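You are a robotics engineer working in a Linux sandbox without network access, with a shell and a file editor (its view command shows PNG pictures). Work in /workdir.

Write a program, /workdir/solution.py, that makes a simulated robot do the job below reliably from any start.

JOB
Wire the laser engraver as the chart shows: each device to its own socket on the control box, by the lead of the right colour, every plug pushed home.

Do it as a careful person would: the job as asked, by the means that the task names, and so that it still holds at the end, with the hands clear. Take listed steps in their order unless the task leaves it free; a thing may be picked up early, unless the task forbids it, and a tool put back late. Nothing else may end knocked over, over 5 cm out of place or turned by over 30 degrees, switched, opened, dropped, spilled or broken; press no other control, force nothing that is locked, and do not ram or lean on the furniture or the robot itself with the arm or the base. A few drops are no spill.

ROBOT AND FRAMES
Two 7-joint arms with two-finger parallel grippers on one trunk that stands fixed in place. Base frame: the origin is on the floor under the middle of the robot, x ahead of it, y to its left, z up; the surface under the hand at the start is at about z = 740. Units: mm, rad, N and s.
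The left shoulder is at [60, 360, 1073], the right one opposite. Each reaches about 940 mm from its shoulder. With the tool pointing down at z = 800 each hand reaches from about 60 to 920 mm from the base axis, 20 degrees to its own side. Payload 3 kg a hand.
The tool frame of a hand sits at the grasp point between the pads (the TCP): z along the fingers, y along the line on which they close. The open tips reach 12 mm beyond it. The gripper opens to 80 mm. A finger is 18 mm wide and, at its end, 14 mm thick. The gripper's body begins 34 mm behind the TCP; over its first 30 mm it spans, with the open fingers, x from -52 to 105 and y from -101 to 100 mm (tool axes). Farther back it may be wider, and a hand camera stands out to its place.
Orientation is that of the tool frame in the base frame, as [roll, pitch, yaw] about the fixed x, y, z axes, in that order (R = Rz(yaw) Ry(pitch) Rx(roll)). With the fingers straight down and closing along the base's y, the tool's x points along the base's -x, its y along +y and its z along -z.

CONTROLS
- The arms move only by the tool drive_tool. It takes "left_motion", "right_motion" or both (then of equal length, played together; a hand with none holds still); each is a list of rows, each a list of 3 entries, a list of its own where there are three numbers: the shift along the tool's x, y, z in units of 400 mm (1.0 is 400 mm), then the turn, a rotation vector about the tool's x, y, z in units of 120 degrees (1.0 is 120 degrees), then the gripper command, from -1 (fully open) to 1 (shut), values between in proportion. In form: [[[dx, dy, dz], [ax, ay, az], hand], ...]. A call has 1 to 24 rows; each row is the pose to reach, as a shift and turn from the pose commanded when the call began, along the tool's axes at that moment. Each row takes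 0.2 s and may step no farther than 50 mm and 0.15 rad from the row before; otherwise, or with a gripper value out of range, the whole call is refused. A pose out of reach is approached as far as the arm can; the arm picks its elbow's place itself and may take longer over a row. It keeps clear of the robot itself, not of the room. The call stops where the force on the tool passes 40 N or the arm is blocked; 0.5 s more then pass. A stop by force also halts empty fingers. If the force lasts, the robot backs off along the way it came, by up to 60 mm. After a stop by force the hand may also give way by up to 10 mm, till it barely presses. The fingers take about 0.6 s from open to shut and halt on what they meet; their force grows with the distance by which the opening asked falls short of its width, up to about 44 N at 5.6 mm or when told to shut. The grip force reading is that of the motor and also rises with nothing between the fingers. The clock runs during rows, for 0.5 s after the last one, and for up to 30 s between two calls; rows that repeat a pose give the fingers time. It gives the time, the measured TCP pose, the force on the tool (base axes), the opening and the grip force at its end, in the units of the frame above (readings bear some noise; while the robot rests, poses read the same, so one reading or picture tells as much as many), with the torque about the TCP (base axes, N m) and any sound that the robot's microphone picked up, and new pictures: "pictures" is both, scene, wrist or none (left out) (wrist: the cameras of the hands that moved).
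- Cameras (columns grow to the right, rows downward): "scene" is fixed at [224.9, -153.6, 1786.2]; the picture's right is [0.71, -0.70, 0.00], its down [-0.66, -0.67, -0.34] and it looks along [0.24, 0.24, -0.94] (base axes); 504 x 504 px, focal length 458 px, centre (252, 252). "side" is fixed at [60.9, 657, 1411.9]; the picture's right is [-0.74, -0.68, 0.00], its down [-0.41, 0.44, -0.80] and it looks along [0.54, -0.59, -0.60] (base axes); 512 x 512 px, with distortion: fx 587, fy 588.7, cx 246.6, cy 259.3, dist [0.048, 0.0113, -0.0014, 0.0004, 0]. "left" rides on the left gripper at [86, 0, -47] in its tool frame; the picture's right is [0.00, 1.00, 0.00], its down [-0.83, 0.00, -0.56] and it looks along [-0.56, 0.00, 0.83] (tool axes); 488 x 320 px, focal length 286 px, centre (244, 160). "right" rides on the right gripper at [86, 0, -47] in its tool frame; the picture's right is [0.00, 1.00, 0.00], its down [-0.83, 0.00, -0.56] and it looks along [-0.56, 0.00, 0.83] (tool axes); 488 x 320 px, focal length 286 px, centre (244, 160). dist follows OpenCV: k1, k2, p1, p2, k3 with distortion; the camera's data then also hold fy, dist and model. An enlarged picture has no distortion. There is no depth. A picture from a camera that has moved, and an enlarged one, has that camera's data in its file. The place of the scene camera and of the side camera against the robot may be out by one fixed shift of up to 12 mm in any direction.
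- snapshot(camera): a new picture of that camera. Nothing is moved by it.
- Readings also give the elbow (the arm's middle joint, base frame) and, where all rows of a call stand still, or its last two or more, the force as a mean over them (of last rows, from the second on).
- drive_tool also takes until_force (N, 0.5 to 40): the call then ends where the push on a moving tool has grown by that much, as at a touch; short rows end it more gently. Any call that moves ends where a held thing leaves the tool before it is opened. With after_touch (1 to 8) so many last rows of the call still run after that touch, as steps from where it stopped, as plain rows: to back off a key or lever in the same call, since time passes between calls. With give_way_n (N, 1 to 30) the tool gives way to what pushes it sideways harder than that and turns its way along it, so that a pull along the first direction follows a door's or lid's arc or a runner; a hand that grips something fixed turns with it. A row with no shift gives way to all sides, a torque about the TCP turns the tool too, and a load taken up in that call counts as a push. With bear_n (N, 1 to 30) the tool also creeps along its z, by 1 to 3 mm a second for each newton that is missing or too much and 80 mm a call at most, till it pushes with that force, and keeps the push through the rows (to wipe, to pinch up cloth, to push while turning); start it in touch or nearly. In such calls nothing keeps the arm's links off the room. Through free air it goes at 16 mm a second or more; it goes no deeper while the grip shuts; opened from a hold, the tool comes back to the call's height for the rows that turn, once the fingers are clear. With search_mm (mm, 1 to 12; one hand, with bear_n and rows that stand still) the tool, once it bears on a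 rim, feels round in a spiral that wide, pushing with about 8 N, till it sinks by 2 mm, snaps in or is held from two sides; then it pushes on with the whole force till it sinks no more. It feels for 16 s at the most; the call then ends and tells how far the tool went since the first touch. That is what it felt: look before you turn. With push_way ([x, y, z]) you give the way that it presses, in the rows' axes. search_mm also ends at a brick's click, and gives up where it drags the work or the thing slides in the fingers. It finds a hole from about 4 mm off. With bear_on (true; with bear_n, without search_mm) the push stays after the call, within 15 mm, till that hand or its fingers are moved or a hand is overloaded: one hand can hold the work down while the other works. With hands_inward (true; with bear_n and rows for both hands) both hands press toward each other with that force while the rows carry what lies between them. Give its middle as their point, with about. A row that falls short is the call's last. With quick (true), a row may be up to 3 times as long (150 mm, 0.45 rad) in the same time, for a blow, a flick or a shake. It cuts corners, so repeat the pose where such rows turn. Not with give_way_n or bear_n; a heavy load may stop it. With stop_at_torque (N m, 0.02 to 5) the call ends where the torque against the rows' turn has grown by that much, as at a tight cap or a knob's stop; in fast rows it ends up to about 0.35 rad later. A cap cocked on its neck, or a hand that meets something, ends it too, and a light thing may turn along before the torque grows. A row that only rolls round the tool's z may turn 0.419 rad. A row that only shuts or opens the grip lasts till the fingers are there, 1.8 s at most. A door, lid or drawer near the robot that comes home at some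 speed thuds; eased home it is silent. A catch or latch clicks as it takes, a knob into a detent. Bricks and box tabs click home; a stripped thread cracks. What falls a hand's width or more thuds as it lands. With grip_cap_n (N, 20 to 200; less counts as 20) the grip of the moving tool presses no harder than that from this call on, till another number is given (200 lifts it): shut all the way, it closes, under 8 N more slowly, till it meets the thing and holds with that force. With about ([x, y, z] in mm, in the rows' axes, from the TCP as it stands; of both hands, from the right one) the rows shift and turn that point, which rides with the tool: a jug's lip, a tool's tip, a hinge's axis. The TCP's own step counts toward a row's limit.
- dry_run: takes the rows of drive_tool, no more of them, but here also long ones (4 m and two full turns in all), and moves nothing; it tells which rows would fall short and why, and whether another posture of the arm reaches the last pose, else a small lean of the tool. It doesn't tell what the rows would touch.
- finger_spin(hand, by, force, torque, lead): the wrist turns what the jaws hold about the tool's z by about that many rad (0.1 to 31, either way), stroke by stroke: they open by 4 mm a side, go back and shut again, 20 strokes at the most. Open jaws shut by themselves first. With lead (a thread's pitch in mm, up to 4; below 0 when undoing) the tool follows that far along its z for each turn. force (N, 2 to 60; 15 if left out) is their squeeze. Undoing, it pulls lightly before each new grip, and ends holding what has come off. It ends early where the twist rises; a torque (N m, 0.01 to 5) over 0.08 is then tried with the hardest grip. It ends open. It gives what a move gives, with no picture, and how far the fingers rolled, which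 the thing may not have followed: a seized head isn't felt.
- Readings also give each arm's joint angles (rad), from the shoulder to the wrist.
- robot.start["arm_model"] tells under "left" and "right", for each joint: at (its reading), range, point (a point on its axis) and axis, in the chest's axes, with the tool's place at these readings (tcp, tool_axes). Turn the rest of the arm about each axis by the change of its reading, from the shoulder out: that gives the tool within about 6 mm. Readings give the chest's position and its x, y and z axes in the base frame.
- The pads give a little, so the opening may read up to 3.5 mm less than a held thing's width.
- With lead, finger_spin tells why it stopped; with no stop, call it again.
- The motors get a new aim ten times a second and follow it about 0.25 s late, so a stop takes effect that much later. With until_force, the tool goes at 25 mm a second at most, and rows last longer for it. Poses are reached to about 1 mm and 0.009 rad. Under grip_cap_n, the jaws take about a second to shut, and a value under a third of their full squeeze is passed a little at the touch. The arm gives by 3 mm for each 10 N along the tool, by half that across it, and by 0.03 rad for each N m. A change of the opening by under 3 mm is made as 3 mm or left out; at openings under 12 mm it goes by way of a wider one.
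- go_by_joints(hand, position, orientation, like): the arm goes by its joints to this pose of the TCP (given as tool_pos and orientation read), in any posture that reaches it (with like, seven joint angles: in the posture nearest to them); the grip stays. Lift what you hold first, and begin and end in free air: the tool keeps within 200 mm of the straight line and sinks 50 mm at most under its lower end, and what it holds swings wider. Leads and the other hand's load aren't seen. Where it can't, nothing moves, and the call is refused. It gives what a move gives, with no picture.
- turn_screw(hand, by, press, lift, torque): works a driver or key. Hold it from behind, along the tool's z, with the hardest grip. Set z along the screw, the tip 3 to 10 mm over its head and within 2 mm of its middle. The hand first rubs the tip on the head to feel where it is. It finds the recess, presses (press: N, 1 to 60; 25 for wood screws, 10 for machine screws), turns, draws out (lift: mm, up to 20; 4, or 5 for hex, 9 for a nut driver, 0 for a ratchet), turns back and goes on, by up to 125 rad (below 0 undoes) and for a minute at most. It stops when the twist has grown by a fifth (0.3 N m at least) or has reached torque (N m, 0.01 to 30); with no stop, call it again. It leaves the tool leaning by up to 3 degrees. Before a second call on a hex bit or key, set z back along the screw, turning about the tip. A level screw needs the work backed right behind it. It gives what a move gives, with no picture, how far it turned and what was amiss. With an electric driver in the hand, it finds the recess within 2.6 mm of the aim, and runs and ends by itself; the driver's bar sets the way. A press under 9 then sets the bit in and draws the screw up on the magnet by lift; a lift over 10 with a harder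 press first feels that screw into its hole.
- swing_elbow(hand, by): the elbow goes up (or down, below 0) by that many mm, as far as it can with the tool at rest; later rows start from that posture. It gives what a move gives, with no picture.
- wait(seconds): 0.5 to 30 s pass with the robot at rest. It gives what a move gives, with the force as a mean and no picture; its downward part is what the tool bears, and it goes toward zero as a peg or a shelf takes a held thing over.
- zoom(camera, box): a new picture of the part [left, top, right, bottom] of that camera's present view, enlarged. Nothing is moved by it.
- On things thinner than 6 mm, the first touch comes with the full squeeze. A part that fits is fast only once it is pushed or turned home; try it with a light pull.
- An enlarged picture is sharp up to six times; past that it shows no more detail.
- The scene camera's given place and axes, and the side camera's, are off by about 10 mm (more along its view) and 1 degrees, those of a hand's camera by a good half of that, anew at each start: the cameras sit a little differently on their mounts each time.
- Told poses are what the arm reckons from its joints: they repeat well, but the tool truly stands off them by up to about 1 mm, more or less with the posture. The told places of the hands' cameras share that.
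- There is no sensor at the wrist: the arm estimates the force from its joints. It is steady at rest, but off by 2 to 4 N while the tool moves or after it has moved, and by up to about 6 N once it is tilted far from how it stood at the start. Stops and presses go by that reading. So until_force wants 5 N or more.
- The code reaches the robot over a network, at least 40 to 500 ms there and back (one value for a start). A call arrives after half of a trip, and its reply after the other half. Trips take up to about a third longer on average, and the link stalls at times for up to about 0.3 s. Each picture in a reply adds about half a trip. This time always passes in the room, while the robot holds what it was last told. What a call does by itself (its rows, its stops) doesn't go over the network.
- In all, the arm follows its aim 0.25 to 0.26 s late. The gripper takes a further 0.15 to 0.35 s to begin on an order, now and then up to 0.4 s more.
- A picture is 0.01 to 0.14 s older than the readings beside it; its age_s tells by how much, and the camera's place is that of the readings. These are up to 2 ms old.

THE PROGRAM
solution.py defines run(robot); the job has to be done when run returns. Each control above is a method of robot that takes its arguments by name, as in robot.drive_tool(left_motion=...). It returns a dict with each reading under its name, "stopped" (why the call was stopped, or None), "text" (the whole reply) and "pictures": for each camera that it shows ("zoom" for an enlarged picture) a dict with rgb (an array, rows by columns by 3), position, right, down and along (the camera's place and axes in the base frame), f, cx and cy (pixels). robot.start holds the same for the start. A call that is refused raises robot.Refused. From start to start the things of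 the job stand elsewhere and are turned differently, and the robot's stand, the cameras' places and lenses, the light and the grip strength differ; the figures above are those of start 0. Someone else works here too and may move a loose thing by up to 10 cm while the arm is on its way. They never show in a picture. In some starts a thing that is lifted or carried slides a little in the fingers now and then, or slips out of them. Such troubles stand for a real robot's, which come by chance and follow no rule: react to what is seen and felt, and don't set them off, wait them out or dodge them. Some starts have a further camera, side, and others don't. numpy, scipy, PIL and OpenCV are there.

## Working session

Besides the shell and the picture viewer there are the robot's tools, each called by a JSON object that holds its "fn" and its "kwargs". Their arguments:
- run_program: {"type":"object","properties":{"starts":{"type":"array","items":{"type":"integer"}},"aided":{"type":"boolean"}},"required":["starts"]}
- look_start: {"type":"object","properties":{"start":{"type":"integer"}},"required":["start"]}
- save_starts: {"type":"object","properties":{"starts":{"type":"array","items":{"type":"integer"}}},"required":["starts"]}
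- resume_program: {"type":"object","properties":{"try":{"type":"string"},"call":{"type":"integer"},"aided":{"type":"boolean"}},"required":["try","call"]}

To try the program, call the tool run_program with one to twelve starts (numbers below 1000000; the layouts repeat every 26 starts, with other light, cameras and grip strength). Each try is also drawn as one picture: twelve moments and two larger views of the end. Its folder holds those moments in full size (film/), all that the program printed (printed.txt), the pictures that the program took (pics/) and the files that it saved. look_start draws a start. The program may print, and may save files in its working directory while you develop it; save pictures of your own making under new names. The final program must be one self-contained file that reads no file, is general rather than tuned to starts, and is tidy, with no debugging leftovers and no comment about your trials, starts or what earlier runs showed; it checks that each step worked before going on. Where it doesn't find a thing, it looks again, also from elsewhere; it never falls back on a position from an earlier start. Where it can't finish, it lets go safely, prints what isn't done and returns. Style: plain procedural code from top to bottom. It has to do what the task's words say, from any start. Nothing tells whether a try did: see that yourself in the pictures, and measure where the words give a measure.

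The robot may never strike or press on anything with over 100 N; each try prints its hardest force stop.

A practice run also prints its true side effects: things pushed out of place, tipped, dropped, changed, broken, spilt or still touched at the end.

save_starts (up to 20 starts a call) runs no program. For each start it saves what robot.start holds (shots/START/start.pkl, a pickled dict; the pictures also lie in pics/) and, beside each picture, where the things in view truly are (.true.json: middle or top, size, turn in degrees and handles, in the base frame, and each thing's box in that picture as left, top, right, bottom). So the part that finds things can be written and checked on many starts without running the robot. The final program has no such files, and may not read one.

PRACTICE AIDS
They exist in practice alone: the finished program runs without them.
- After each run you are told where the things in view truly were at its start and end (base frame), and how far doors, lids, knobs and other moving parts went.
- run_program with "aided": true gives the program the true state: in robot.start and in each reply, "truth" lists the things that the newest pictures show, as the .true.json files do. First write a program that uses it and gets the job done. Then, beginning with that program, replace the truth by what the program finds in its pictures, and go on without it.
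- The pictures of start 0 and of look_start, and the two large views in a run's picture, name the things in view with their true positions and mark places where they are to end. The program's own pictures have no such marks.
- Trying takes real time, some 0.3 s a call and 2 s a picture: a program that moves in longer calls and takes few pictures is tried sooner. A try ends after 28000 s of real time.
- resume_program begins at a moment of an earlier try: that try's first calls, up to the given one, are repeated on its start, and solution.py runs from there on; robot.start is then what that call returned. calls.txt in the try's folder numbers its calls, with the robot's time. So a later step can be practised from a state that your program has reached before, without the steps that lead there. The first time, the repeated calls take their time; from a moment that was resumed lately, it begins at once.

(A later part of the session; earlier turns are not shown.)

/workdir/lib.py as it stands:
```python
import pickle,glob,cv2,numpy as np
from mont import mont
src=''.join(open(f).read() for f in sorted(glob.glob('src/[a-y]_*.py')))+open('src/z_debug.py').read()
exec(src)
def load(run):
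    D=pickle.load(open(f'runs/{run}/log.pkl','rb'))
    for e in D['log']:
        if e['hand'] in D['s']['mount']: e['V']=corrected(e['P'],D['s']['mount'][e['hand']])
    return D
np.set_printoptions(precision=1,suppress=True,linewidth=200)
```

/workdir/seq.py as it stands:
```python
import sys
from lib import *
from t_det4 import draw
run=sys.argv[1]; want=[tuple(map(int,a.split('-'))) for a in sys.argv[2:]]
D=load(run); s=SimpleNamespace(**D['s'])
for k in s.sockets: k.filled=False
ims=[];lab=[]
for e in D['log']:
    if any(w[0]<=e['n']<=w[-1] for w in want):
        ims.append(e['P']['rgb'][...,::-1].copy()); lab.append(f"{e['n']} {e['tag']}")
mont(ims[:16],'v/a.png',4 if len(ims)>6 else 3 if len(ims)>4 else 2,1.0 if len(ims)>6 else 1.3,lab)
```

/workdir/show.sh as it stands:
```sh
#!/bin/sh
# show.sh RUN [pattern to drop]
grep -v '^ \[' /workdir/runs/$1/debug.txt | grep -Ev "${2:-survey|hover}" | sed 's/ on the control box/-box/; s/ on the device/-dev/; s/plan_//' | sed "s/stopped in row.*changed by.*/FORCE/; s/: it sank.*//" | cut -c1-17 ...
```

View /workdir/start0/pics/000_side.png

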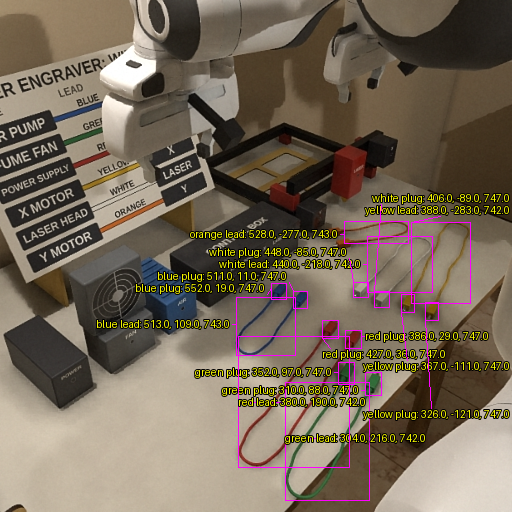

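View /workdir/start0/pics/000_scene.png

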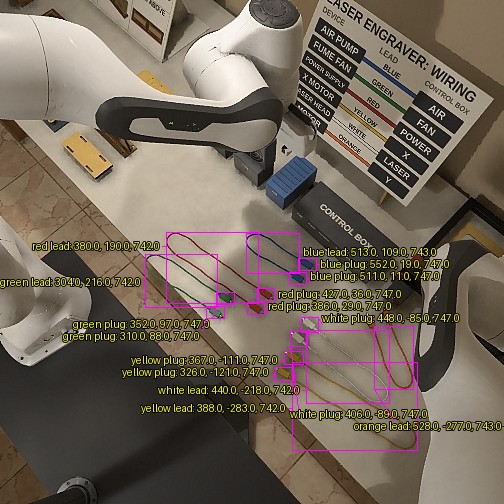

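```bash
cd /workdir; ./show.sh 015_start2 'hover|peek|mount' | head -150
```

```text
[84 #60] survey left white(174,-0,70d,0.73) white(136,-17,70d,0.72) green(256,11,-120d,0.70) green(293,31,-120d,0.69) red(199,87,-120d,0.69) red(161,68,-120d,0.68) blue(1
[84 #60] choice blue(87,130,-120d,0.66) pinch [-30   8] 40.00
[95 #65] gripped 26.90
[95 #65] put down [-81.3  50.    0.1] 26.90
[113 #75] survey left white(174,0,70d,0.74) white(136,-17,70d,0.72) green(261,1,-120d,0.71) red(205,69,-110d,0.71) green(297,23,-110d,0.69) red(161,67,-120d,0.69) blue(12
[113 #75] choice blue(124,156,-90d,0.66) pinch [0 8] 40.00
[123 #80] gripped 26.90
[123 #80] put down [-83.4   0.    0.1] 26.90
[130 #83] MISS left [505.7 215.3 763. ] [-4.8  8.2  0. ] [-0.8 -0.5 16.5] [ 0.  -0.1  0. ] FORCE
[130 #83] put down [-49.9   0.  -16.5] 26.90
[134 #86] MISS left [454.7 214.7 763. ] [-4.9  8.2  0. ] [-0.1  0.4 18.4] [0.1 0.  0. ] FORCE
[134 #86] put down [  0.4 -50.  -18.4] 26.90
[140 #89] MISS left [454.5 164.7 763. ] [-4.9  8.1  0. ] [0.7 0.8 5. ] [0. 0. 0.] FORCE
[149 #96] survey left white(173,0,70d,0.76) white(135,-16,70d,0.75) red(160,67,-120d,0.70) green(301,15,-100d,0.70) green(268,-8,-100d,0.70) red(233,69,-90d,0.68) blue(26
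[149 #96] choice red(160,67,-120d,0.70) grip [-120.    8.] 28
[163 #101] gripped 13.10
[191 #109] insert POWER-dev snap [15.2  0.6  1.1] 8.00 13.10 
[201 #116] survey left red(234,69,-90d,0.76) white(175,-1,70d,0.74) white(136,-17,70d,0.72) green(301,16,-100d,0.70) blue(251,105,-90d,0.68) green(268,-7,-100d,0.68) blue
[201 #116] choice red(234,69,-90d,0.76) pinch [-5 16] 41.11
[212 #121] gripped 26.90
[212 #121] put down [-14.4 -20.   -0.1] 26.90
[216 #124] MISS left [465.1 108.5 763. ] [-4.8 16.   0.1] [ 0.  -0.4  5.3] [-0.1 -0.   0. ] FORCE
[216 #124] put down [49.9  0.  -5.3] 26.90
[231 #134] survey left red(195,46,-90d,0.76) white(136,-16,70d,0.75) white(174,0,70d,0.73) green(302,15,-100d,0.72) green(268,-6,-110d,0.68) blue(250,89,-110d,0.65) yello
[231 #134] choice red(195,46,-90d,0.76) grip [-90.   8.] 28
[244 #139] gripped 13.10
[262 #147] insert POWER-box snap [16.2  0.3  0.7] 7.90 13.30 
[272 #154] survey left white(174,1,70d,0.80) white(136,-16,70d,0.74) green(302,15,-100d,0.71) green(268,-6,-110d,0.70) yellow(255,-116,110d,0.64) blue(259,92,-170d,0.60) 
[272 #154] choice blue(250,74,-140d,0.54) pinch [-65  16] 42.67
[283 #159] gripped 26.90
[283 #159] put down [ 21.2 -30.    0.2] 26.90
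[300 #169] survey left white(174,-0,70d,0.75) green(303,13,-100d,0.71) blue(223,31,-150d,0.70) white(136,-17,70d,0.70) blue(232,81,170d,0.68) green(266,-9,-120d,0.67) yel
[300 #169] choice blue(223,31,-150d,0.70) grip [-150.    8.] 28
[314 #174] gripped 13.30
[335 #182] insert AIR-dev snap [16.7 -0.5  0.2] 6.30 13.10 
[344 #189] survey left white(175,0,70d,0.75) green(303,14,-100d,0.72) green(266,-8,-110d,0.68) white(137,-17,70d,0.68) blue(213,132,-110d,0.66) yellow(297,-127,110d,0.63)
[344 #189] choice blue(213,132,-110d,0.66) grip [-110.    8.] 28
[355 #193] MISS left [496.8 199.5 757.5] [-84.7   7.9  -0.1] [ 1.1 -0.   8.3] [-0.1  0.   0. ] FORCE
[363 #198] survey left white(175,0,70d,0.77) blue(217,128,-140d,0.73) white(137,-17,70d,0.72) green(303,14,-100d,0.70) green(266,-8,-110d,0.69) yellow(256,-116,110d,0.66)
[363 #198] choice blue(217,128,-140d,0.73) grip [-140.    8.] 28
[376 #203] gripped 13.30
[402 #211] insert AIR-box None [15.5  0.  -0.2] 5.00 13.30 
[404 #213] MISS left [700.2 159.5 790.7] [-0.4  6.4 -0.2] [-9.9 -0.1  0. ] [-0.1 -0.8  0.1] None [0.46, 0.72, -0.15, 1.82, 0.14, 0.52, 0.22]
[404 #213] push on None [15.6 -0.1 -0.2] [-31.1, 2.7, 8.2]
[405 #214] MISS left [674.7 159.5 790.9] [ 0.1  8.1 -0.2] [10.7 -0.4 -1.4] [ 0.2  0.5 -0.4] None [0.48, 0.7, -0.16, 1.88, 0.14, 0.42, 0.24]
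[409 #216] insert AIR-box None [16.8 -0.1 -1.4] 5.30 13.30 
[412 #218] MISS left [701.5 159.4 789.5] [-0.2  8.2  0.1] [-9.4 -0.2 -1. ] [-0.2 -0.6  0.1] None [0.47, 0.73, -0.16, 1.84, 0.13, 0.46, 0.24]
[412 #218] push on None [17.4 -0.3 -2.4] [-31.7, 3.1, 7.2]
[413 #219] MISS left [674.7 159.5 790.9] [ 0.1  8.1 -0.2] [11.5 -0.2 -2.8] [ 0.  -0.1  0.1] None [0.48, 0.71, -0.16, 1.87, 0.13, 0.44, 0.24]
[413 #220] put down [-101.2    0.   -30.1] 13.30
[430 #230] survey left white(137,-16,70d,0.74) white(174,-0,70d,0.73) green(303,14,-100d,0.71) green(266,-8,-110d,0.68) yellow(255,-116,110d,0.63) yellow(296,-127,110d,0.
[430 #230] choice blue(128,89,-60d,0.53) grip [-60.   8.] 28
[441 #235] gripped 3.20
[451 #242] survey left white(174,1,70d,0.75) green(303,14,-100d,0.71) white(136,-17,70d,0.71) blue(98,75,-50d,0.70) green(266,-7,-110d,0.68) yellow(256,-115,110d,0.64) ye
[451 #242] choice blue(98,75,-50d,0.70) grip [-50.   8.] 28
[461 #247] gripped 13.40
[482 #255] insert AIR-box None [13.1  0.5  1.8] 1.00 13.30 
[491 #258] insert AIR-box None [13.   0.5  1.9] 1.00 13.30 
[492 #260] put down [-89.9   0.  -33. ] 13.30
[509 #270] survey left white(173,0,70d,0.79) white(136,-17,70d,0.73) green(302,13,-100d,0.69) green(265,-8,-110d,0.69) yellow(255,-116,110d,0.65) yellow(296,-127,110d,0.6
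[509 #270] choice blue(127,92,-60d,0.60) grip [-60.   8.] 28
[520 #275] gripped 13.40
[540 #283] insert AIR-box None [12.1  1.3  2.5] 1.20 13.30 
[549 #286] insert AIR-box None [11.6  1.3  1.4] 0.50 13.30 
[550 #288] put down [-90.5   0.  -32.7] 13.30
[567 #298] survey left white(174,0,70d,0.78) white(136,-15,70d,0.74) green(303,14,-100d,0.71) green(265,-7,-110d,0.69) yellow(255,-115,110d,0.64) yellow(296,-127,110d,0.6
[567 #298] choice blue(79,108,-30d,0.57) grip [-30.   8.] 28
[577 #303] gripped 13.30
[598 #311] insert AIR-box None [12.8 -0.6  0.4] 1.30 13.30 
[609 #314] insert AIR-box None [13.6 -1.9 -0.6] 2.00 13.30 
[610 #316] put down [-90.6   0.  -33.6] 13.30
[631 #326] survey left white(174,0,70d,0.76) white(136,-16,70d,0.71) green(303,13,-100d,0.70) green(266,-8,-110d,0.68) yellow(255,-116,110d,0.63) yellow(296,-128,110d,0.6
[631 #326] choice blue(125,91,-60d,0.61) pinch [30  8] 40.00
[640 #331] gripped 26.90
[640 #331] put down [-15.8 -20.   -0.5] 26.90
[654 #341] survey left white(174,1,70d,0.74) white(137,-17,70d,0.73) blue(136,73,-60d,0.71) green(303,14,-100d,0.71) green(266,-8,-110d,0.70) yellow(255,-115,110d,0.65) y
[654 #341] choice blue(136,73,-60d,0.71) grip [-60.   8.] 28
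[669 #346] gripped 15.10
[679 #353] survey left white(174,1,70d,0.77) white(136,-16,70d,0.74) green(302,14,-100d,0.69) blue(137,71,-60d,0.69) green(265,-7,-110d,0.68) yellow(255,-116,110d,0.64) y
[679 #353] choice blue(137,71,-60d,0.69) grip [-60.   8.] 28
[693 #358] gripped 3.20
[703 #365] survey left white(174,1,70d,0.75) blue(123,49,-80d,0.70) green(302,14,-100d,0.70) white(135,-16,70d,0.70) green(265,-7,-110d,0.68) yellow(255,-115,110d,0.67) y
[703 #365] choice blue(123,49,-80d,0.70) grip [-80.   8.] 28
[714 #370] gripped 13.30
[737 #378] insert AIR-box None [12.3 -1.5  1.1] 3.40 13.30 
[739 #380] MISS left [697.1 158.5 791.7] [ 2.2  6.2 -0. ] [-9.7 -0.3  0.2] [ 0.1 -0.7  0.1] None [0.82, 0.81, -0.52, 1.8, 0.6, 0.6, -0.01]
[739 #380] push on None [12.6 -1.8  1.3] [-34.7, 2.8, 11.0]
[740 #381] MISS left [674.8 160.  790.6] [ 0.   7.9 -0. ] [12.  -0.4 -0.1] [-0.1  0.8 -0.1] None [0.81, 0.79, -0.5, 1.85, 0.61, 0.5, -0.07]
[757 #383] insert AIR-box None [12.4 -2.7  0.2] 0.50 13.30 
[759 #384] MISS left [674.8 160.  790.6] [ 0.   7.9 -0. ] [ 2.8 -8.6  5.1] [-0.8  0.8 -0.2] None [0.81, 0.75, -0.48, 1.88, 0.57, 0.49, -0.04]
[759 #385] put down [-92.6   0.  -37.7] 13.30
[776 #395] survey left white(173,1,70d,0.78) white(135,-16,70d,0.72) green(303,14,-100d,0.71) green(266,-8,-110d,0.69) blue(126,84,-60d,0.64) yellow(296,-127,110d,0.64) y
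[776 #395] choice blue(126,84,-60d,0.64) pinch [30  8] 40.00
[786 #400] gripped 0.00
[786 #400] put down [-16.1 -20.   -5.3] 0.00
[803 #411] survey left white(174,1,70d,0.79) white(136,-16,70d,0.73) green(302,14,-100d,0.70) green(265,-8,-110d,0.70) yellow(255,-116,110d,0.64) yellow(296,-128,110d,0.6
[803 #411] choice blue(110,64,-50d,0.52) grip [-50.   8.] 28
[814 #416] gripped 13.30
[830 #424] insert AIR-box snap [ 9.9 -0.6 -1.1] 8.10 13.10 
[836 #428] MISS left [617.1 119.8 954.2] [  0. -22.   0.] [ 1.4 11.3 -9.3] [ 0.2  0.1 -0. ] None [0.88, 0.61, -0.66, 1.62, 0.45, 1.43, 0.1]
[838 #430] MISS left [497.1 119.8 954.2] [  0. -22.   0.] [101.6  14.6 -17.8] [-0.   0.4 -0.3] stopped in row 2 (left hand): the force on the tool passed its limit at 46 
[841 #432] MISS left [627.1 309.8 954.2] [  0. -22.   0.] [ -20.6 -141.   -23.1] [-0.3  0.8 -1.1] stopped in row 3 (left hand): the force on the tool passed its limit at 
[844 #434] MISS left [507.1 309.8 954.2] [  0. -22.   0.] [  85.3 -131.4  -27.9] [-0.9  1.5 -1.6] stopped in row 2 (left hand): the force on the tool passed its limit at 
[848 #436] MISS left [567.1 -30.2 954.2] [  0. -22.   0.] [ 22.3 157.2 -26.5] [-0.6  0.9 -0.9] stopped in row 4 (left hand): the force on the tool passed its limit at 55 
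[852 #438] MISS left [627.1 489.8 954.2] [  0. -22.   0.] [-2.7 -4.4  3.8] [ 0.4 -0.   0.3] None [0.46, 0.56, -0.77, 1.72, 0.27, 1.39, -0.4]
[860 #443] survey left white(174,0,70d,0.78) white(137,-15,70d,0.74) green(266,-8,-110d,0.68) green(303,14,-100d,0.63) orange(65,588,0d,0.33,cov) orange(66,648,0d,0.30,co
[860 #443] choice green(266,-8,-110d,0.68) grip [-110.   16.] 28
[872 #448] gripped 13.30
[899 #456] insert FAN-dev snap [16.6  1.7  0.3] 6.80 13.10 
   seat POWER-box 0.00 [-30. -30.   0.]
   seat AIR-box 0.72 [1.  0.3 0. ]
   seat AIR-dev 0.68 [1.7 0.3 0. ]
   seat FAN-dev 0.71 [0.7 0.7 0. ]
   seat POWER-dev 0.00 [-30. -30.   0.]
[922 #474] survey right white(137,-15,70d,0.71) white(175,2,70d,0.70) yellow(297,-125,110d,0.67) orange(38,-182,100d,0.67) yellow(256,-113,110d,0.65) orange(79,-191,100d,
[922 #474] choice orange(38,-182,100d,0.67) pinch [10  8] 40.00
[931 #479] gripped 26.90
[931 #479] put down [-90.  -20.   -0.3] 26.90
[947 #489] survey right white(136,-14,60d,0.74) white(175,2,70d,0.72) orange(82,-193,80d,0.71) yellow(297,-124,110d,0.69) yellow(255,-113,110d,0.64) orange(125,-202,110d,
[947 #489] choice orange(82,-193,80d,0.71) pinch [-10   8] 40.00
[957 #494] gripped 26.90
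[957 #494] put down [-86.8  30.   -0.4] 26.90
[964 #497] MISS right [ 545.1 -103.6  763. ] [-10.2   8.2   0. ] [0.4 1.7 4.6] [ 0.  -0.1 -0. ] FORCE
[964 #497] put down [-0.5 50.  -4.6] 26.90
[980 #507] survey right white(137,-14,60d,0.80) white(175,2,70d,0.74) orange(167,-120,80d,0.70) yellow(297,-125,110d,0.69) yellow(256,-113,110d,0.66) orange(189,-146,120d
[980 #507] choice white(137,-14,60d,0.80) grip [60.  8.] 22
[991 #512] gripped 13.30
[1017 #520] insert LASER-dev snap [16.9 -0.2  1.4] 7.00 13.10 )
[1026 #527] survey right white(174,-2,80d,0.74) orange(166,-119,80d,0.71) yellow(299,-125,100d,0.67) yellow(254,-113,110d,0.65) orange(189,-143,120d,0.63) green(247,106,-
[1026 #527] choice orange(166,-119,80d,0.71) pinch [5 8] 42.67
[1036 #532] gripped 27.00
[1036 #532] put down [27.5  0.  -0.8] 27.00
[1048 #542] survey right white(174,-3,80d,0.72) orange(140,-120,100d,0.71) yellow(299,-125,100d,0.69) orange(170,-143,130d,0.67) yellow(254,-113,110d,0.64) green(247,105,
[1048 #542] choice orange(140,-120,100d,0.71) pinch [10  8] 40.00
[1058 #547] gripped 26.90
[1058 #547] put down [11.7 70.  -0.4] 26.90
[1074 #557] survey right white(174,-3,80d,0.73) orange(127,-51,100d,0.69) orange(168,-92,160d,0.68) yellow(298,-125,100d,0.68) yellow(254,-114,110d,0.64) green(247,105,-9
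[1074 #557] choice orange(127,-51,100d,0.69) grip [100.   8.] 28
[1085 #562] gripped 13.10
[1104 #570] insert Y-dev snap [16.4  0.7  0.2] 6.50 13.10 )
[1113 #577] survey right white(174,-3,80d,0.76) yellow(298,-125,100d,0.67) yellow(254,-113,110d,0.64) green(247,105,-90d,0.62) orange(151,-121,120d,0.58)
[1113 #577] choice orange(151,-121,120d,0.58) grip [120.   8.] 28
[1126 #582] gripped 13.30
[1147 #590] insert Y-box None [12.3 -1.2  1. ] 0.70 13.30 )
[1157 #593] insert Y-box None [12.3 -0.9  0.3] 0.90 13.30 )
[1158 #595] put down [-89.1   0.  -33.1] 13.30
[1175 #605] survey right white(174,-3,80d,0.72) yellow(299,-125,100d,0.69) yellow(255,-113,110d,0.62) green(247,105,-90d,0.61) orange(41,-152,10d,0.57)
[1175 #605] choice orange(41,-152,10d,0.57) pinch [-5 16] 32.77
[1185 #610] gripped 13.40
[1185 #610] put down [-89.2   0.    0.6] 13.40
```

```bash
cd /workdir; sed -n '/^32[5-9] /p;/^33[0-4] /p;/^39[5-9] /p;/^40[0-3] /p' runs/015_start2/joints.txt | cut -c1-220; grep -n -E '^ *(329|330|331|332|399|400)\b' runs/015_start2/calls.txt | cut -c1-300
```

```text
325 l [497, 120, 953] [0, -22, 0] q[1.0, 0.2, -0.5, 2.1, 0.3, 1.2, 0.3] e[174, 270, 1366] F[0, -2, 0] g0.0  
327 l [588, 150, 901] [30, 0, 0] q[1.0, 0.4, -0.6, 2.1, 0.3, 0.7, 0.7] e[195, 236, 1343] F[-2, -2, 0] g40.0  
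329 l [592, 152, 808] [30, 8, 0] q[1.0, 0.6, -0.6, 2.2, 0.4, 0.4, 0.7] e[225, 191, 1299] F[-2, -1, 0] g40.0  
330 l [590, 151, 763] [30, 8, 0] q[0.9, 0.7, -0.5, 2.1, 0.5, 0.3, 0.6] e[246, 180, 1272] F[0, -1, 3] g40.1  
331 l [591, 152, 764] [30, 8, 0] q[0.9, 0.7, -0.5, 2.1, 0.5, 0.3, 0.6] e[245, 180, 1273] F[-2, -1, 0] g26.9  stopped in row 1 (left hand): the force on the tool passed its limit a
332 l [590, 152, 781] [30, 8, 0] q[0.9, 0.6, -0.5, 2.2, 0.5, 0.4, 0.6] e[237, 184, 1284] F[-1, 0, -1] g26.9  
333 l [575, 132, 781] [30, 8, 0] q[1.0, 0.6, -0.5, 2.2, 0.4, 0.4, 0.7] e[227, 177, 1286] F[0, 0, 0] g26.9  
334 l [575, 132, 763] [30, 8, 0] q[1.0, 0.7, -0.5, 2.2, 0.5, 0.3, 0.7] e[235, 173, 1275] F[-2, -1, 3] g26.9  
396 l [588, 142, 900] [30, 0, 0] q[1.1, 0.4, -0.8, 2.1, 0.4, 0.8, 0.6] e[190, 218, 1337] F[-1, -1, 1] g40.0  
398 l [588, 145, 808] [25, 8, 0] q[1.1, 0.6, -0.6, 2.2, 0.5, 0.4, 0.5] e[214, 175, 1294] F[0, -2, 1] g40.0  
399 l [589, 145, 763] [25, 8, 0] q[1.0, 0.7, -0.5, 2.1, 0.6, 0.4, 0.5] e[236, 165, 1267] F[-1, -1, 1] g40.0  
400 l [591, 143, 768] [25, 8, 0] q[1.0, 0.7, -0.5, 2.1, 0.6, 0.4, 0.5] e[234, 165, 1269] F[-1, 0, 0] g0.0  stopped in row 1 (left hand): the force on the tool passed its limit a
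401 l [591, 143, 768] [25, 8, 0] q[1.0, 0.7, -0.5, 2.1, 0.6, 0.4, 0.5] e[234, 165, 1269] F[-1, 0, 0] g24.0  
402 l [585, 141, 818] [25, 8, 0] q[1.1, 0.6, -0.6, 2.2, 0.5, 0.4, 0.5] e[208, 178, 1300] F[-1, -2, -1] g24.0  
403 l [584, 141, 930] [25, 0, 0] q[1.2, 0.3, -0.8, 2.1, 0.3, 0.8, 0.6] e[178, 237, 1352] F[-1, -1, -2] g24.0  
329:329 636.4 s drive_tool
330:330 638.8 s drive_tool
331:331 640.0 s drive_tool
332:332 641.4 s drive_tool
399:399 784.6 s drive_tool
400:400 785.9 s drive_tool
```

```bash
cd /workdir; ./show.sh 015_start3 'hover|peek|mount|survey' | cut -c1-140| head -130; cat runs/015_start3/printed.txt | tail -20
```

```text
[81 #64] choice blue(67,29,-120d,0.72) pinch [-30   8] 40.00
[92 #69] gripped 26.70
[92 #69] put down [-81.6  50.   -0.3] 26.70
[109 #79] choice blue(108,64,-90d,0.73) pinch [0 8] 40.00
[118 #84] gripped 26.70
[118 #84] put down [-91.    0.   -0.3] 26.70
[125 #87] MISS left [564.4 124.7 763. ] [4.8 8.2 0.1] [-0.8 -0.4 15.8] [0. 0. 0.] FORCE
[125 #87] put down [  1.1  50.  -15.8] 26.70
[141 #97] choice red(177,-1,-70d,0.71) grip [-70.   8.] 28
[153 #102] gripped 12.90
[181 #110] insert POWER-dev snap [16.9  0.4  0.9] 7.20 12.90 
[191 #117] choice blue(198,128,-80d,0.71) pinch [10  8] 40.00
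[201 #122] gripped 26.70
[201 #122] put down [30.5  0.  -0.2] 26.70
[214 #132] choice blue(165,126,-80d,0.71) grip [-80.   8.] 22
[226 #137] gripped 12.90
[249 #145] insert AIR-dev snap [17.2  0.2  0.1] 6.60 12.90 
[259 #152] choice blue(166,116,-130d,0.70) grip [-130.   16.] 28
[272 #157] gripped 13.20
[293 #165] insert AIR-box None [11.1  1.9  1.8] 0.70 13.20 
[312 #168] insert AIR-box None [11.   1.2  0. ] 0.50 13.20 
[313 #169] MISS left [725.2 158.1 791.3] [-0.1 16.1 -0.2] [ 1.8  3.5 -5.7] [ 0.1 -0.8  0.3] None [0.2, 0.78, 0.08, 1.78, -0.37, 0.35, 0.59]
[313 #170] put down [-92.3   0.  -27.6] 13.20
[328 #180] choice blue(131,89,-70d,0.69) grip [-70.  16.] 28
[339 #185] gripped 13.90
[368 #193] insert AIR-box None [15.4  0.   0.7] 2.10 13.90 
[370 #195] MISS left [750.3 158.6 792.2] [-0.5 16.   2.6] [-9.6 -0.2  0.2] [ 0.  -0.5  0.6] stopped in row 6 (left hand): the force on the t
[370 #195] push on None [15.8 -0.2  0.9] [-6.3, -1.3, 1.6]
[380 #198] insert AIR-box None [15.9  1.   3.2] 0.80 13.90 
[381 #200] put down [-90.7   0.  -32.9] 13.90
[397 #210] choice blue(69,116,-30d,0.69) grip [-30.  16.] 28
[408 #215] gripped 13.90
[430 #223] insert AIR-box None [17.3  1.4  2.7] 4.30 13.90 
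[432 #225] MISS left [751.3 159.7 793.3] [-0.6 13.2  0.3] [-9.8 -0.1  0.2] [-0.1 -0.7  0.1] None [0.36, 0.8, -0.08, 1.69, -0.03, 0.44, 0.33]
[432 #225] push on None [17.5  1.3  2.9] [-31.1, 5.1, 7.7]
[432 #226] MISS left [724.  158.3 790.6] [ 0.  16.2  0.1] [11.  -0.1 -0.8] [ 0.3  0.5 -0.3] None [0.4, 0.79, -0.11, 1.77, -0.04, 0.31, 0.38]
[444 #228] insert AIR-box None [18.2  1.2  1.2] 2.80 13.50 
[446 #230] MISS left [752.2 159.5 791.8] [-0.5 13.7  0.2] [-9.8 -0.1  0.3] [ 0.  -0.7  0.3] None [0.37, 0.81, -0.09, 1.69, -0.04, 0.43, 0.34
[446 #230] push on None [18.4  1.1  1.5] [-32.2, 5.3, 8.4]
[447 #231] MISS left [724.  158.3 790.6] [ 0.  16.2  0.1] [10.1  0.8 -0.6] [ 0.3  0.6 -0.3] None [0.4, 0.78, -0.11, 1.78, -0.04, 0.3, 0.38]
[447 #232] put down [-99.4   0.  -32. ] 13.50
[464 #242] choice blue(66,120,-30d,0.69) grip [-30.  16.] 28
[474 #247] gripped 13.90
[493 #255] insert AIR-box None [14.6  1.5  2.9] 0.90 13.90 
[513 #258] insert AIR-box None [16.1  0.1  0.4] 1.20 13.90 
[514 #260] put down [-93.2   0.  -34.2] 13.90
[530 #270] choice blue(57,125,-20d,0.68) grip [-20.  16.] 28
[540 #275] gripped 13.90
[570 #283] insert AIR-box None [17.3  0.2  0.7] 1.30 13.90 
[589 #286] insert AIR-box None [17.5  0.   2. ] 0.70 13.90 
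[590 #287] MISS left [723.6 158.9 791.9] [ 0.2 16.3 -0.1] [ 3.5  1.3 -1.6] [0.  0.3 0.4] None [0.51, 0.78, -0.21, 1.8, 0.13, 0.3, 0.26]
[590 #288] put down [-92.4   0.  -32.3] 13.90
[607 #298] choice blue(60,121,-20d,0.67) pinch [-20   8] 26.00
[616 #303] gripped 13.20
[616 #303] put down [-66.8   0.    0.9] 13.20
[635 #313] choice blue(123,116,-60d,0.68) grip [-60.  16.] 28
[646 #318] gripped 13.90
[664 #326] insert AIR-box None [14.  -0.6  3.4] 1.50 13.90 
[676 #329] insert AIR-box None [16.7  1.1  3.4] 3.90 13.90 
[678 #331] MISS left [751.7 160.1 795.5] [-1.  12.4  0.1] [-8.4 -0.3  0.1] [ 0.  -1.   0.2] None [0.59, 0.84, -0.32, 1.66, 0.34, 0.5, 0.09]
[678 #331] push on None [18.3  0.8  3.5] [-31.9, 2.9, 9.0]
[679 #332] MISS left [725.  159.  792.1] [-0.2 16.4  0. ] [10.   0.  -1.1] [ 0.   1.  -0.4] None [0.61, 0.82, -0.31, 1.77, 0.36, 0.31, 0.09]
[679 #333] put down [-100.3    0.   -33. ] 13.90
[697 #343] choice blue(71,116,-30d,0.71) pinch [-30   8] 26.00
[707 #348] gripped 13.20
[707 #348] put down [-58.2   0.    0.8] 13.20
[722 #358] choice blue(126,113,-60d,0.70) grip [-60.  16.] 28
[733 #363] gripped 13.90
[753 #371] insert AIR-box None [14.5  0.9  1.6] 2.90 13.90 
[755 #373] MISS left [750.3 160.  792.8] [-2.  15.1  1. ] [-9.9  0.   0.1] [ 0.  -0.2  0. ] FORCE
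[755 #373] push on None [14.6  0.9  1.7] [-4.8, -0.5, -1.7]
[774 #376] insert AIR-box None [14.9 -0.1 -0.1] 0.20 13.20 
[775 #377] MISS left [725.8 159.1 791.2] [-0.1 16.   0.1] [ 2.8  1.9 -2.8] [-0.1 -0.3  0.4] None [0.72, 0.85, -0.43, 1.76, 0.53, 0.38, -0.01
[775 #378] put down [-93.9   0.  -30.4] 13.20
[791 #388] choice red(218,-10,-80d,0.72) grip [-80.  16.] 28
[802 #393] gripped 12.90
[820 #401] insert POWER-box snap [18.5  0.8  0. ] 5.90 12.90 
[828 #408] choice green(251,102,-110d,0.72) grip [-110.   16.] 28
[839 #413] gripped 12.90
[862 #421] insert FAN-dev snap [17.4  1.3  0.7] 7.00 12.90 
[871 #428] choice green(280,153,-100d,0.65) grip [-100.   16.] 28
[883 #433] gripped 12.90
[904 #441] insert FAN-box snap [16.9  0.  -0.1] 6.00 12.90 
[910 #446] choice blue(64,121,-20d,0.66) grip [-20.  16.] 28
[919 #451] gripped 13.90
[940 #459] insert AIR-box None [15.5 -1.   1. ] 1.50 13.90 
[959 #462] insert AIR-box None [16.5 -1.1 -0.5] 1.00 13.90 
[960 #463] MISS left [724.1 159.8 792.4] [-0.  16.2  0. ] [ 1.2 -8.2 -0.5] [-1.   0.4 -0.6] None [1.0, 0.99, -0.74, 1.72, 1.02, 0.52, -0.3]
[960 #464] put down [-90.6   0.  -33.9] 13.90
[974 #472] choice blue(114,93,-40d,0.63) grip [-40.  16.] 28
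[984 #477] gripped 13.20
[999 #485] insert AIR-box snap [14.2 -0.5  0.5] 7.60 12.90 
   seat POWER-box 0.63 [ 2.7 -0.3  0. ]
   seat FAN-box 0.72 [ 0.  -0.3  0. ]
   seat AIR-box 0.23 [2.3 0.  0. ]
   seat AIR-dev 0.64 [ 2.3 -0.3  0. ]
   seat FAN-dev 0.73 [ 1.  -0.3  0. ]
   seat POWER-dev 0.67 [ 2.  -0.7  0. ]
[1023 #505] choice orange(28,-128,110d,0.62) pinch [ 5 16] 42.67
[1032 #510] gripped 27.10
[1032 #510] put down [-99.6 -70.   -0.5] 27.10
[1048 #520] choice orange(79,-188,80d,0.68) pinch [-10   8] 40.00
[1057 #525] gripped 26.70
[1057 #525] put down [-99.8   0.   -0.6] 26.70
[1064 #528] MISS right [ 584.8 -128.2  763. ] [-10.2   8.    0.3] [ 0.5 -0.2  4.8] [0. 0. 0.] FORCE
[1064 #528] put down [-30.6 -40.   -4.8] 26.70
[1086 #543] MISS right [616.8 149.1 954.2] [  0. -22.   0.] [ -5.8 -21.5  -1.3] [ 0.  -0.1 -0.4] None [0.57, 1.2, 0.33, 0.46, -0.06, 1.8, 0.
[1101 #552] choice white(113,-158,70d,0.79) grip [70.  8.] 28
[1111 #557] gripped 13.20
[1130 #565] insert LASER-dev snap [18.1  1.   0.2] 6.70 12.90 )
[1149 #577] MISS right [616.8 149.1 954.2] [  0. -22.   0.] [ -5.  -21.7  -2.2] [-0.2 -0.2 -0.2] None [0.59, 1.2, 0.25, 0.45, 0.02, 1.8, 0.7
[1163 #586] choice orange(209,-227,90d,0.56) pinch [10 16] 42.01
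[1172 #591] gripped 26.70
[1172 #591] put down [40.6  0.  -0.1] 26.70
[1186 #601] choice orange(161,-228,100d,0.64) grip [100.  16.] 28
[1197 #606] gripped 13.20
[1214 #614] insert Y-dev snap [17.5  0.5  0.9] 5.90 12.90 )
[1223 #621] choice orange(194,-160,150d,0.68) grip [150.  16.] 28
[1235 #626] gripped 12.90
[1261 #634] insert Y-box snap [16.7  0.5 -0.9] 5.30 12.90 )
[1269 #641] choice white(239,-154,100d,0.81) grip [100.  16.] 28
[1280 #646] gripped 12.90
[1301 #654] insert LASER-box snap [18.2  0.1  1. ] 7.40 12.90 )
[1308 #661] choice yellow(265,7,90d,0.65) grip [90.  8.] 28
[1319 #666] gripped 12.90
[1352 #674] insert X-dev snap [16.6  0.5  0.2] 7.40 12.90 )
[1370 #686] MISS right [616.8 149.1 954.2] [  0. -22.   0.] [ -3.1 -23.5  -0.6] [-0.2  0.2  0. ] None [0.7, 1.23, -0.21, 0.39, 0.43, 1.84, 0
   seat LASER-box 0.37 [-1.  1.  0.]
   seat Y-box 0.53 [ 2.3 -0.7  0. ]
   seat Y-dev 0.66 [1. 0. 0.]
Not done: no plug in X on the control box
```

```bash
cd /workdir; python3 seq.py 015_start2 190-200 228-233 325-329 395-398; ls runs/015_start2/film | head -20
```

```text
00_0s.png
01_44s.png
02_103s.png
03_165s.png
04_267s.png
05_423s.png
06_658s.png
07_818s.png
08_1017s.png
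09_1254s.png
10_1632s.png
11_1937s.png
```

View /workdir/v/a.png

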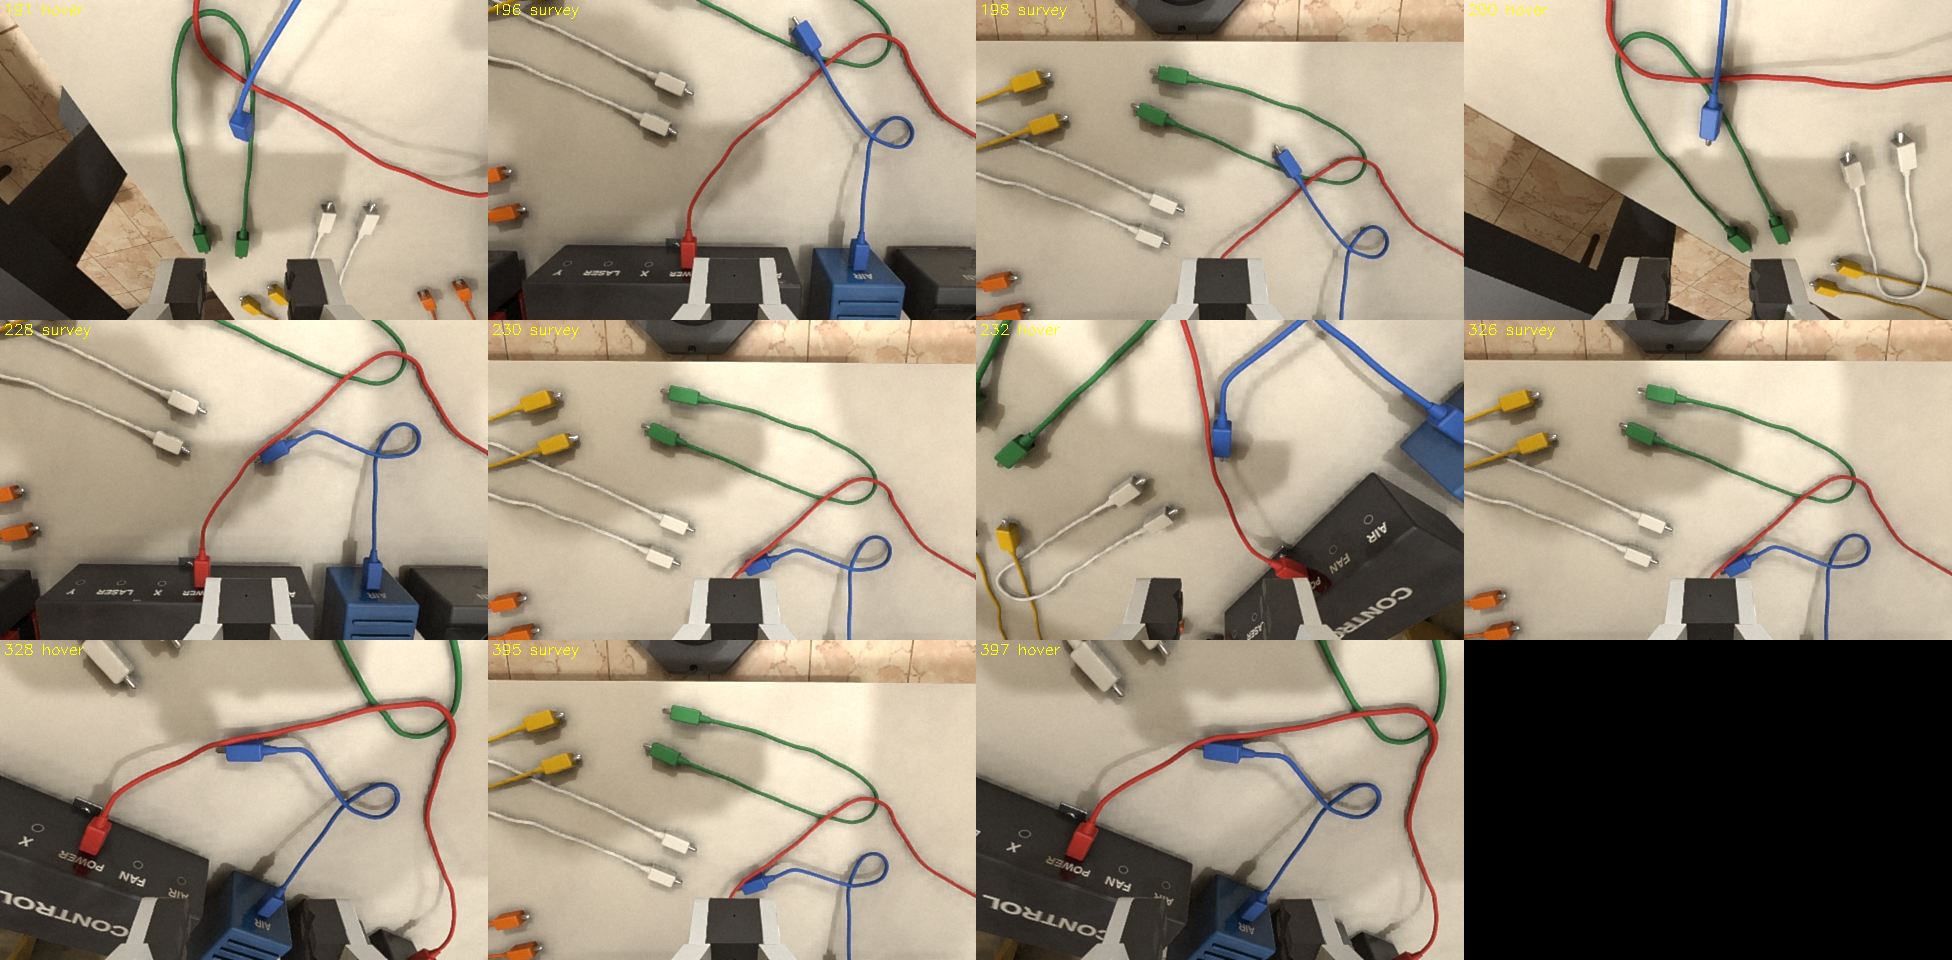

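```bash
cd /workdir; ls shots/0 shots/0/pics; python3 - <<'E'
import json,glob,numpy as np
t=json.load(open(glob.glob('shots/0/pics/*scene*.true.json')[0]))
print(type(t)); 
for x in (t if isinstance(t,list) else t['things']): print(x)
E
cat t_plan.py | head -50
```

```text
shots/0:
pics
start.pkl

shots/0/pics:
000_left.json
000_left.png
000_left.true.json
000_right.json
000_right.png
000_right.true.json
000_scene.json
000_scene.png
000_scene.true.json
000_side.json
000_side.png
000_side.true.json
<class 'dict'>
{'name': 'blue lead', 'centre': [513.0, 109.0, 743.0], 'corners': [[548.0, 41.0, 747.0], [516.0, 168.0, 742.0], [485.0, 163.0, 742.0], [506.0, 33.0, 747.0]], 'top_z': 747.0, 'box': [246, 233, 299, 273]}
{'name': 'blue plug', 'centre': [552.0, 19.0, 747.0], 'size': [14.0, 14.0, 48.0], 'yaw': -91.0, 'tilt': 90, 'foot_top_z': [740.0, 754.0], 'box': [298, 258, 316, 270]}
{'name': 'blue plug', 'centre': [511.0, 11.0, 747.0], 'size': [14.0, 14.0, 48.0], 'yaw': -83.0, 'tilt': 90, 'foot_top_z': [740.0, 754.0], 'box': [289, 272, 306, 284]}
{'name': 'green lead', 'centre': [304.0, 216.0, 742.0], 'corners': [[347.0, 119.0, 747.0], [298.0, 304.0, 742.0], [269.0, 296.0, 742.0], [306.0, 110.0, 747.0]], 'top_z': 747.0, 'box': [145, 254, 217, 307]}
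{'name': 'green plug', 'centre': [352.0, 97.0, 747.0], 'size': [14.0, 14.0, 48.0], 'yaw': -147.0, 'tilt': 90, 'foot_top_z': [740.0, 754.0], 'box': [216, 292, 234, 304]}
{'name': 'green plug', 'centre': [310.0, 88.0, 747.0], 'size': [14.0, 14.0, 48.0], 'yaw': -166.0, 'tilt': 90, 'foot_top_z': [740.0, 754.0], 'box': [206, 306, 224, 318]}
{'name': 'red lead', 'centre': [380.0, 190.0, 742.0], 'corners': [[424.0, 58.0, 747.0], [376.0, 311.0, 742.0], [344.0, 305.0, 742.0], [382.0, 51.0, 747.0]], 'top_z': 747.0, 'box': [166, 232, 258, 303]}
{'name': 'red plug', 'centre': [427.0, 36.0, 747.0], 'size': [14.0, 14.0, 48.0], 'yaw': -93.0, 'tilt': 90, 'foot_top_z': [740.0, 754.0], 'box': [257, 288, 274, 300]}
{'name': 'red plug', 'centre': [386.0, 29.0, 747.0], 'size': [14.0, 14.0, 48.0], 'yaw': -133.0, 'tilt': 90, 'foot_top_z': [740.0, 754.0], 'box': [247, 302, 264, 314]}
{'name': 'yellow lead', 'centre': [388.0, -283.0, 742.0], 'corners': [[437.0, -409.0, 742.0], [372.0, -132.0, 747.0], [332.0, -142.0, 747.0], [403.0, -415.0, 742.0]], 'top_z': 747.0, 'box': [292, 362, 417, 450]}
{'name': 'yellow plug', 'centre': [367.0, -111.0, 747.0], 'size': [14.0, 14.0, 48.0], 'yaw': -115.0, 'tilt': 90, 'foot_top_z': [740.0, 754.0], 'box': [284, 351, 303, 364]}
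{'name': 'yellow plug', 'centre': [326.0, -121.0, 747.0], 'size': [14.0, 14.0, 48.0], 'yaw': -107.0, 'tilt': 90, 'foot_top_z': [740.0, 754.0], 'box': [275, 367, 293, 380]}
{'name': 'white lead', 'centre': [440.0, -218.0, 742.0], 'corners': [[463.0, -310.0, 742.0], [450.0, -107.0, 747.0], [408.0, -111.0, 747.0], [431.0, -310.0, 742.0]], 'top_z': 747.0, 'box': [306, 330, 389, 403]}
{'name': 'white plug', 'centre': [448.0, -85.0, 747.0], 'size': [14.0, 14.0, 48.0], 'yaw': -118.0, 'tilt': 90, 'foot_top_z': [740.0, 754.0], 'box': [301, 317, 318, 332]}
{'name': 'white plug', 'centre': [406.0, -89.0, 747.0], 'size': [14.0, 14.0, 48.0], 'yaw': -92.0, 'tilt': 90, 'foot_top_z': [740.0, 754.0], 'box': [290, 331, 307, 346]}
{'name': 'orange lead', 'centre': [528.0, -277.0, 743.0], 'corners': [[581.0, -220.0, 747.0], [544.0, -201.0, 747.0], [489.0, -320.0, 742.0], [516.0, -335.0, 742.0]], 'top_z': 747.0, 'box': [374, 326, 413, 389]}
from lib import *
import time
for f in sorted(glob.glob('runs/01[01]_*')):
    D=load(f[5:]); s=SimpleNamespace(**D['s']); s.misses=[]
    for hand in ('left','right'):
        seen=[]
        for e in D['log']:
            if e['tag']=='survey' and e['hand']==hand:
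                seen+=find_plugs(s,e['V'],e['V']['position']+[50,0,0],250)
        plugs=[]
        for plug in sorted(seen, key=lambda plug: -plug.score):
            like = [other for other in plugs if other.colour == plug.colour]
            if len(like) < 2 and all(apart(plug, other) > 18 for other in like): plugs.append(plug)
        t=time.time(); c=choose(s,hand,plugs)
        print(f[14:],hand,len(plugs),*[show(s,p) for p in sorted(plugs,key=lambda p:-p.centre[0]) if p.colour in (('blue',) if hand=='left' else ('orange',))],'->',show(s,c[0]),c[1].__name__,c[2].angles,c[2].gap,getattr(c[2],'end',c[2].position)-c[2].position,round(time.time()-t,1))
```

```bash
cd /workdir; python3 - <<'E'
import json,glob,numpy as np
t=json.load(open(glob.glob('shots/0/pics/*scene*.true.json')[0]))
print([k for k in t])
allT={}
for n in range(26):
    T=[]
    for f in glob.glob(f'shots/{n}/pics/*.true.json'):
        for x in json.load(open(f))['things']:
            if not any(x['name']==y['name'] and x['centre']==y['centre'] for y in T): T.append(x)
    allT[n]=T
print(sorted({x['name'] for T in allT.values() for x in T}))
for n,T in allT.items():
    line=f'{n:2d} '
    for c in ('blue','green','red','orange','white','yellow'):
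        P=sorted([x['centre'] for x in T if x['name']==c+' plug'],key=lambda p:-p[0])
        L=[x for x in T if x['name']==c+' lead']
        if c=='orange' and L: P=sorted([p for p in L[0]['corners'] if p[2]>745],key=lambda p:-p[0])
        line+=c[0]+':'+' '.join(f'({p[0]:.0f},{p[1]:.0f})' for p in P)+'  '
    print(line)
E
cat geo.py | head -40
```

```text
['time_s', 'things']
['blue lead', 'blue plug', 'green lead', 'green plug', 'orange lead', 'red lead', 'red plug', 'white lead', 'white plug', 'yellow lead', 'yellow plug']
 0 b:(552,19) (511,11)  g:(352,97) (310,88)  r:(427,36) (386,29)  o:(581,-220) (544,-201)  w:(448,-85) (406,-89)  y:(367,-111) (326,-121)  
 1 b:(680,233) (642,217)  g:(513,197) (471,191)  r:(688,132) (646,133)  o:(660,-20) (624,2)  w:(599,125) (561,109)  y:(512,98) (470,97)  
 2 b:(628,191) (591,212)  g:(459,72) (422,92)  r:(554,129) (517,148)  o:(681,-142) (640,-152)  w:(580,44) (541,61)  y:(459,-53) (419,-65)  
 3 b:(697,90) (659,110)  g:(509,164) (470,180)  r:(587,61) (546,51)  o:(743,-89) (703,-103)  w:(658,-82) (616,-83)  y:(499,68) (457,68)  
 4 b:(589,117) (548,112)  g:(421,146) (382,132)  r:(516,211) (473,210)  o:(612,9) (571,19)  w:(487,5) (448,21)  y:(411,-56) (370,-46)  
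 5 b:(647,37) (608,22)  g:(457,5) (418,20)  r:(594,-47) (552,-49)  o:(683,-179) (642,-188)  w:(556,-177) (514,-178)  y:(473,-200) (432,-209)  
 6 b:(622,100) (584,116)  g:(407,133) (365,124)  r:(493,115) (460,89)  o:(607,-153) (571,-130)  w:(489,-26) (450,-12)  y:(420,-123) (383,-143)  
 7 b:(671,127) (635,148)  g:(524,178) (466,189)  r:(611,32) (568,27)  o:(716,-90) (677,-73)  w:(604,-97) (562,-101)  y:(501,-34) (459,-27)  
 8 b:(671,189) (635,166)  g:(458,177) (419,194)  r:(540,190) (509,191)  o:(693,-100) (652,-108)  w:(550,57) (510,46)  y:(469,103) (427,100)  
 9 b:(628,69) (593,46)  g:(456,1) (414,0)  r:(660,-18) (621,-32)  o:(693,-186) (655,-204)  w:(544,-137) (502,-131)  y:(551,-33) (514,-13)  
10 b:(726,100) (686,113)  g:(504,191) (462,186)  r:(609,44) (570,61)  o:(695,-140) (655,-128)  w:(590,-63) (549,-72)  y:(515,12) (474,4)  
11 b:(671,327) (634,314)  g:(453,246) (411,250)  r:(626,158) (587,145)  o:(637,-52) (603,-27)  w:(529,58) (480,98)  y:(474,-10) (395,-6)  
12 b:(639,174) (597,167)  g:(465,196) (424,200)  r:(554,182) (512,182)  o:(693,31) (652,26)  w:(541,25) (500,34)  y:(441,76) (416,104)  
13 b:(717,134) (679,152)  g:(511,37) (474,17)  r:(599,1) (561,19)  o:(692,-232) (681,-140) (640,-130) (616,-216)  w:(656,-186) (615,-186)  y:(520,-184) (480,-194)  
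14 b:(632,213) (595,233)  g:(471,162) (430,156)  r:(592,100) (550,97)  o:(615,-36) (575,-21)  w:(555,-82) (519,-60)  y:(451,19) (429,50)  
15 b:(651,-3) (609,2)  g:(459,22) (420,38)  r:(507,-54) (465,-52)  o:(666,-227) (624,-225)  w:(542,-127) (500,-132)  y:(568,-204) (526,-202)  
16 b:(657,181) (615,182)  g:(459,125) (423,102)  r:(609,71) (569,57)  o:(665,-116) (624,-113)  w:(498,35) (463,12)  y:(451,-72) (409,-70)  
17 b:(710,190) (695,199)  g:(531,252) (489,247)  r:(591,125) (554,141)  o:(699,32) (664,55)  w:(591,-10) (551,-27)  y:(507,85) (466,78)  
18 b:(702,192) (665,171)  g:(523,203) (482,210)  r:(598,103) (559,120)  o:(690,12) (651,-2)  w:(599,-26) (558,-33)  y:(503,57) (462,46)  
19 b:(573,95) (531,95)  g:(407,243) (365,237)  r:(489,219) (453,239)  o:(599,-70) (559,-56)  w:(497,53) (455,58)  y:(395,12) (372,42)  
20 b:(643,101) (601,101)  g:(477,164) (436,155)  r:(538,83) (498,97)  o:(681,-126) (641,-137)  w:(540,-55) (501,-40)  y:(453,68) (411,74)  
21 b:(649,167) (612,187)  g:(468,148) (426,150)  r:(570,82) (528,76)  o:(672,-172) (638,-148)  w:(557,-6) (515,-8)  y:(470,-39) (429,-29)  
22 b:(699,123) (663,144)  g:(524,1) (482,7)  r:(610,154) (570,142)  o:(700,-169) (667,-194)  w:(586,-49) (548,-67)  y:(626,16) (591,39)  
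23 b:(567,24) (529,42)  g:(374,113) (325,108)  r:(463,29) (420,31)  o:(611,-215) (571,-227)  w:(453,-91) (412,-92)  y:(372,-87) (330,-86)  
24 b:(725,206) (683,205)  g:(514,152) (472,150)  r:(655,112) (617,95)  o:(738,-57) (698,-71)  w:(600,-31) (580,-14)  y:(522,69) (480,62)  
25 b:(676,234) (642,259)  g:(522,233) (482,244)  r:(635,96) (593,94)  o:(734,-80) (697,-59)  w:(620,-65) (578,-61)  y:(555,95) (516,81)  
import numpy as np,pickle,cv2
def ray(P,u,v):
    d=np.array(P['right'])*(u-P['cx'])/P['f']+np.array(P['down'])*(v-P['cy'])/P['f']+np.array(P['along'])
    return np.array(P['position'],float),d/np.linalg.norm(d)
def proj(P,X):
    d=np.asarray(X,float)-np.array(P['position']); z=d@np.array(P['along'])
    return np.stack([P['cx']+P['f']*(d@np.array(P['right']))/z,P['cy']+P['f']*(d@np.array(P['down']))/z],-1)
def tri(rays):
    A=sum(np.eye(3)-np.outer(d,d) for o,d in rays); b=sum((np.eye(3)-np.outer(d,d))@o for o,d in rays)
    X=np.linalg.solve(A,b); return X,[round(float(np.linalg.norm(np.cross(X-o,d))),2) for o,d in rays]
def onz(P,u,v,z):
    o,d=ray(P,u,v); return o+d*(z-o[2])/d[2]
def onx(P,u,v,x):
    o,d=ray(P,u,v); return o+d*(x-o[0])/d[0]
```

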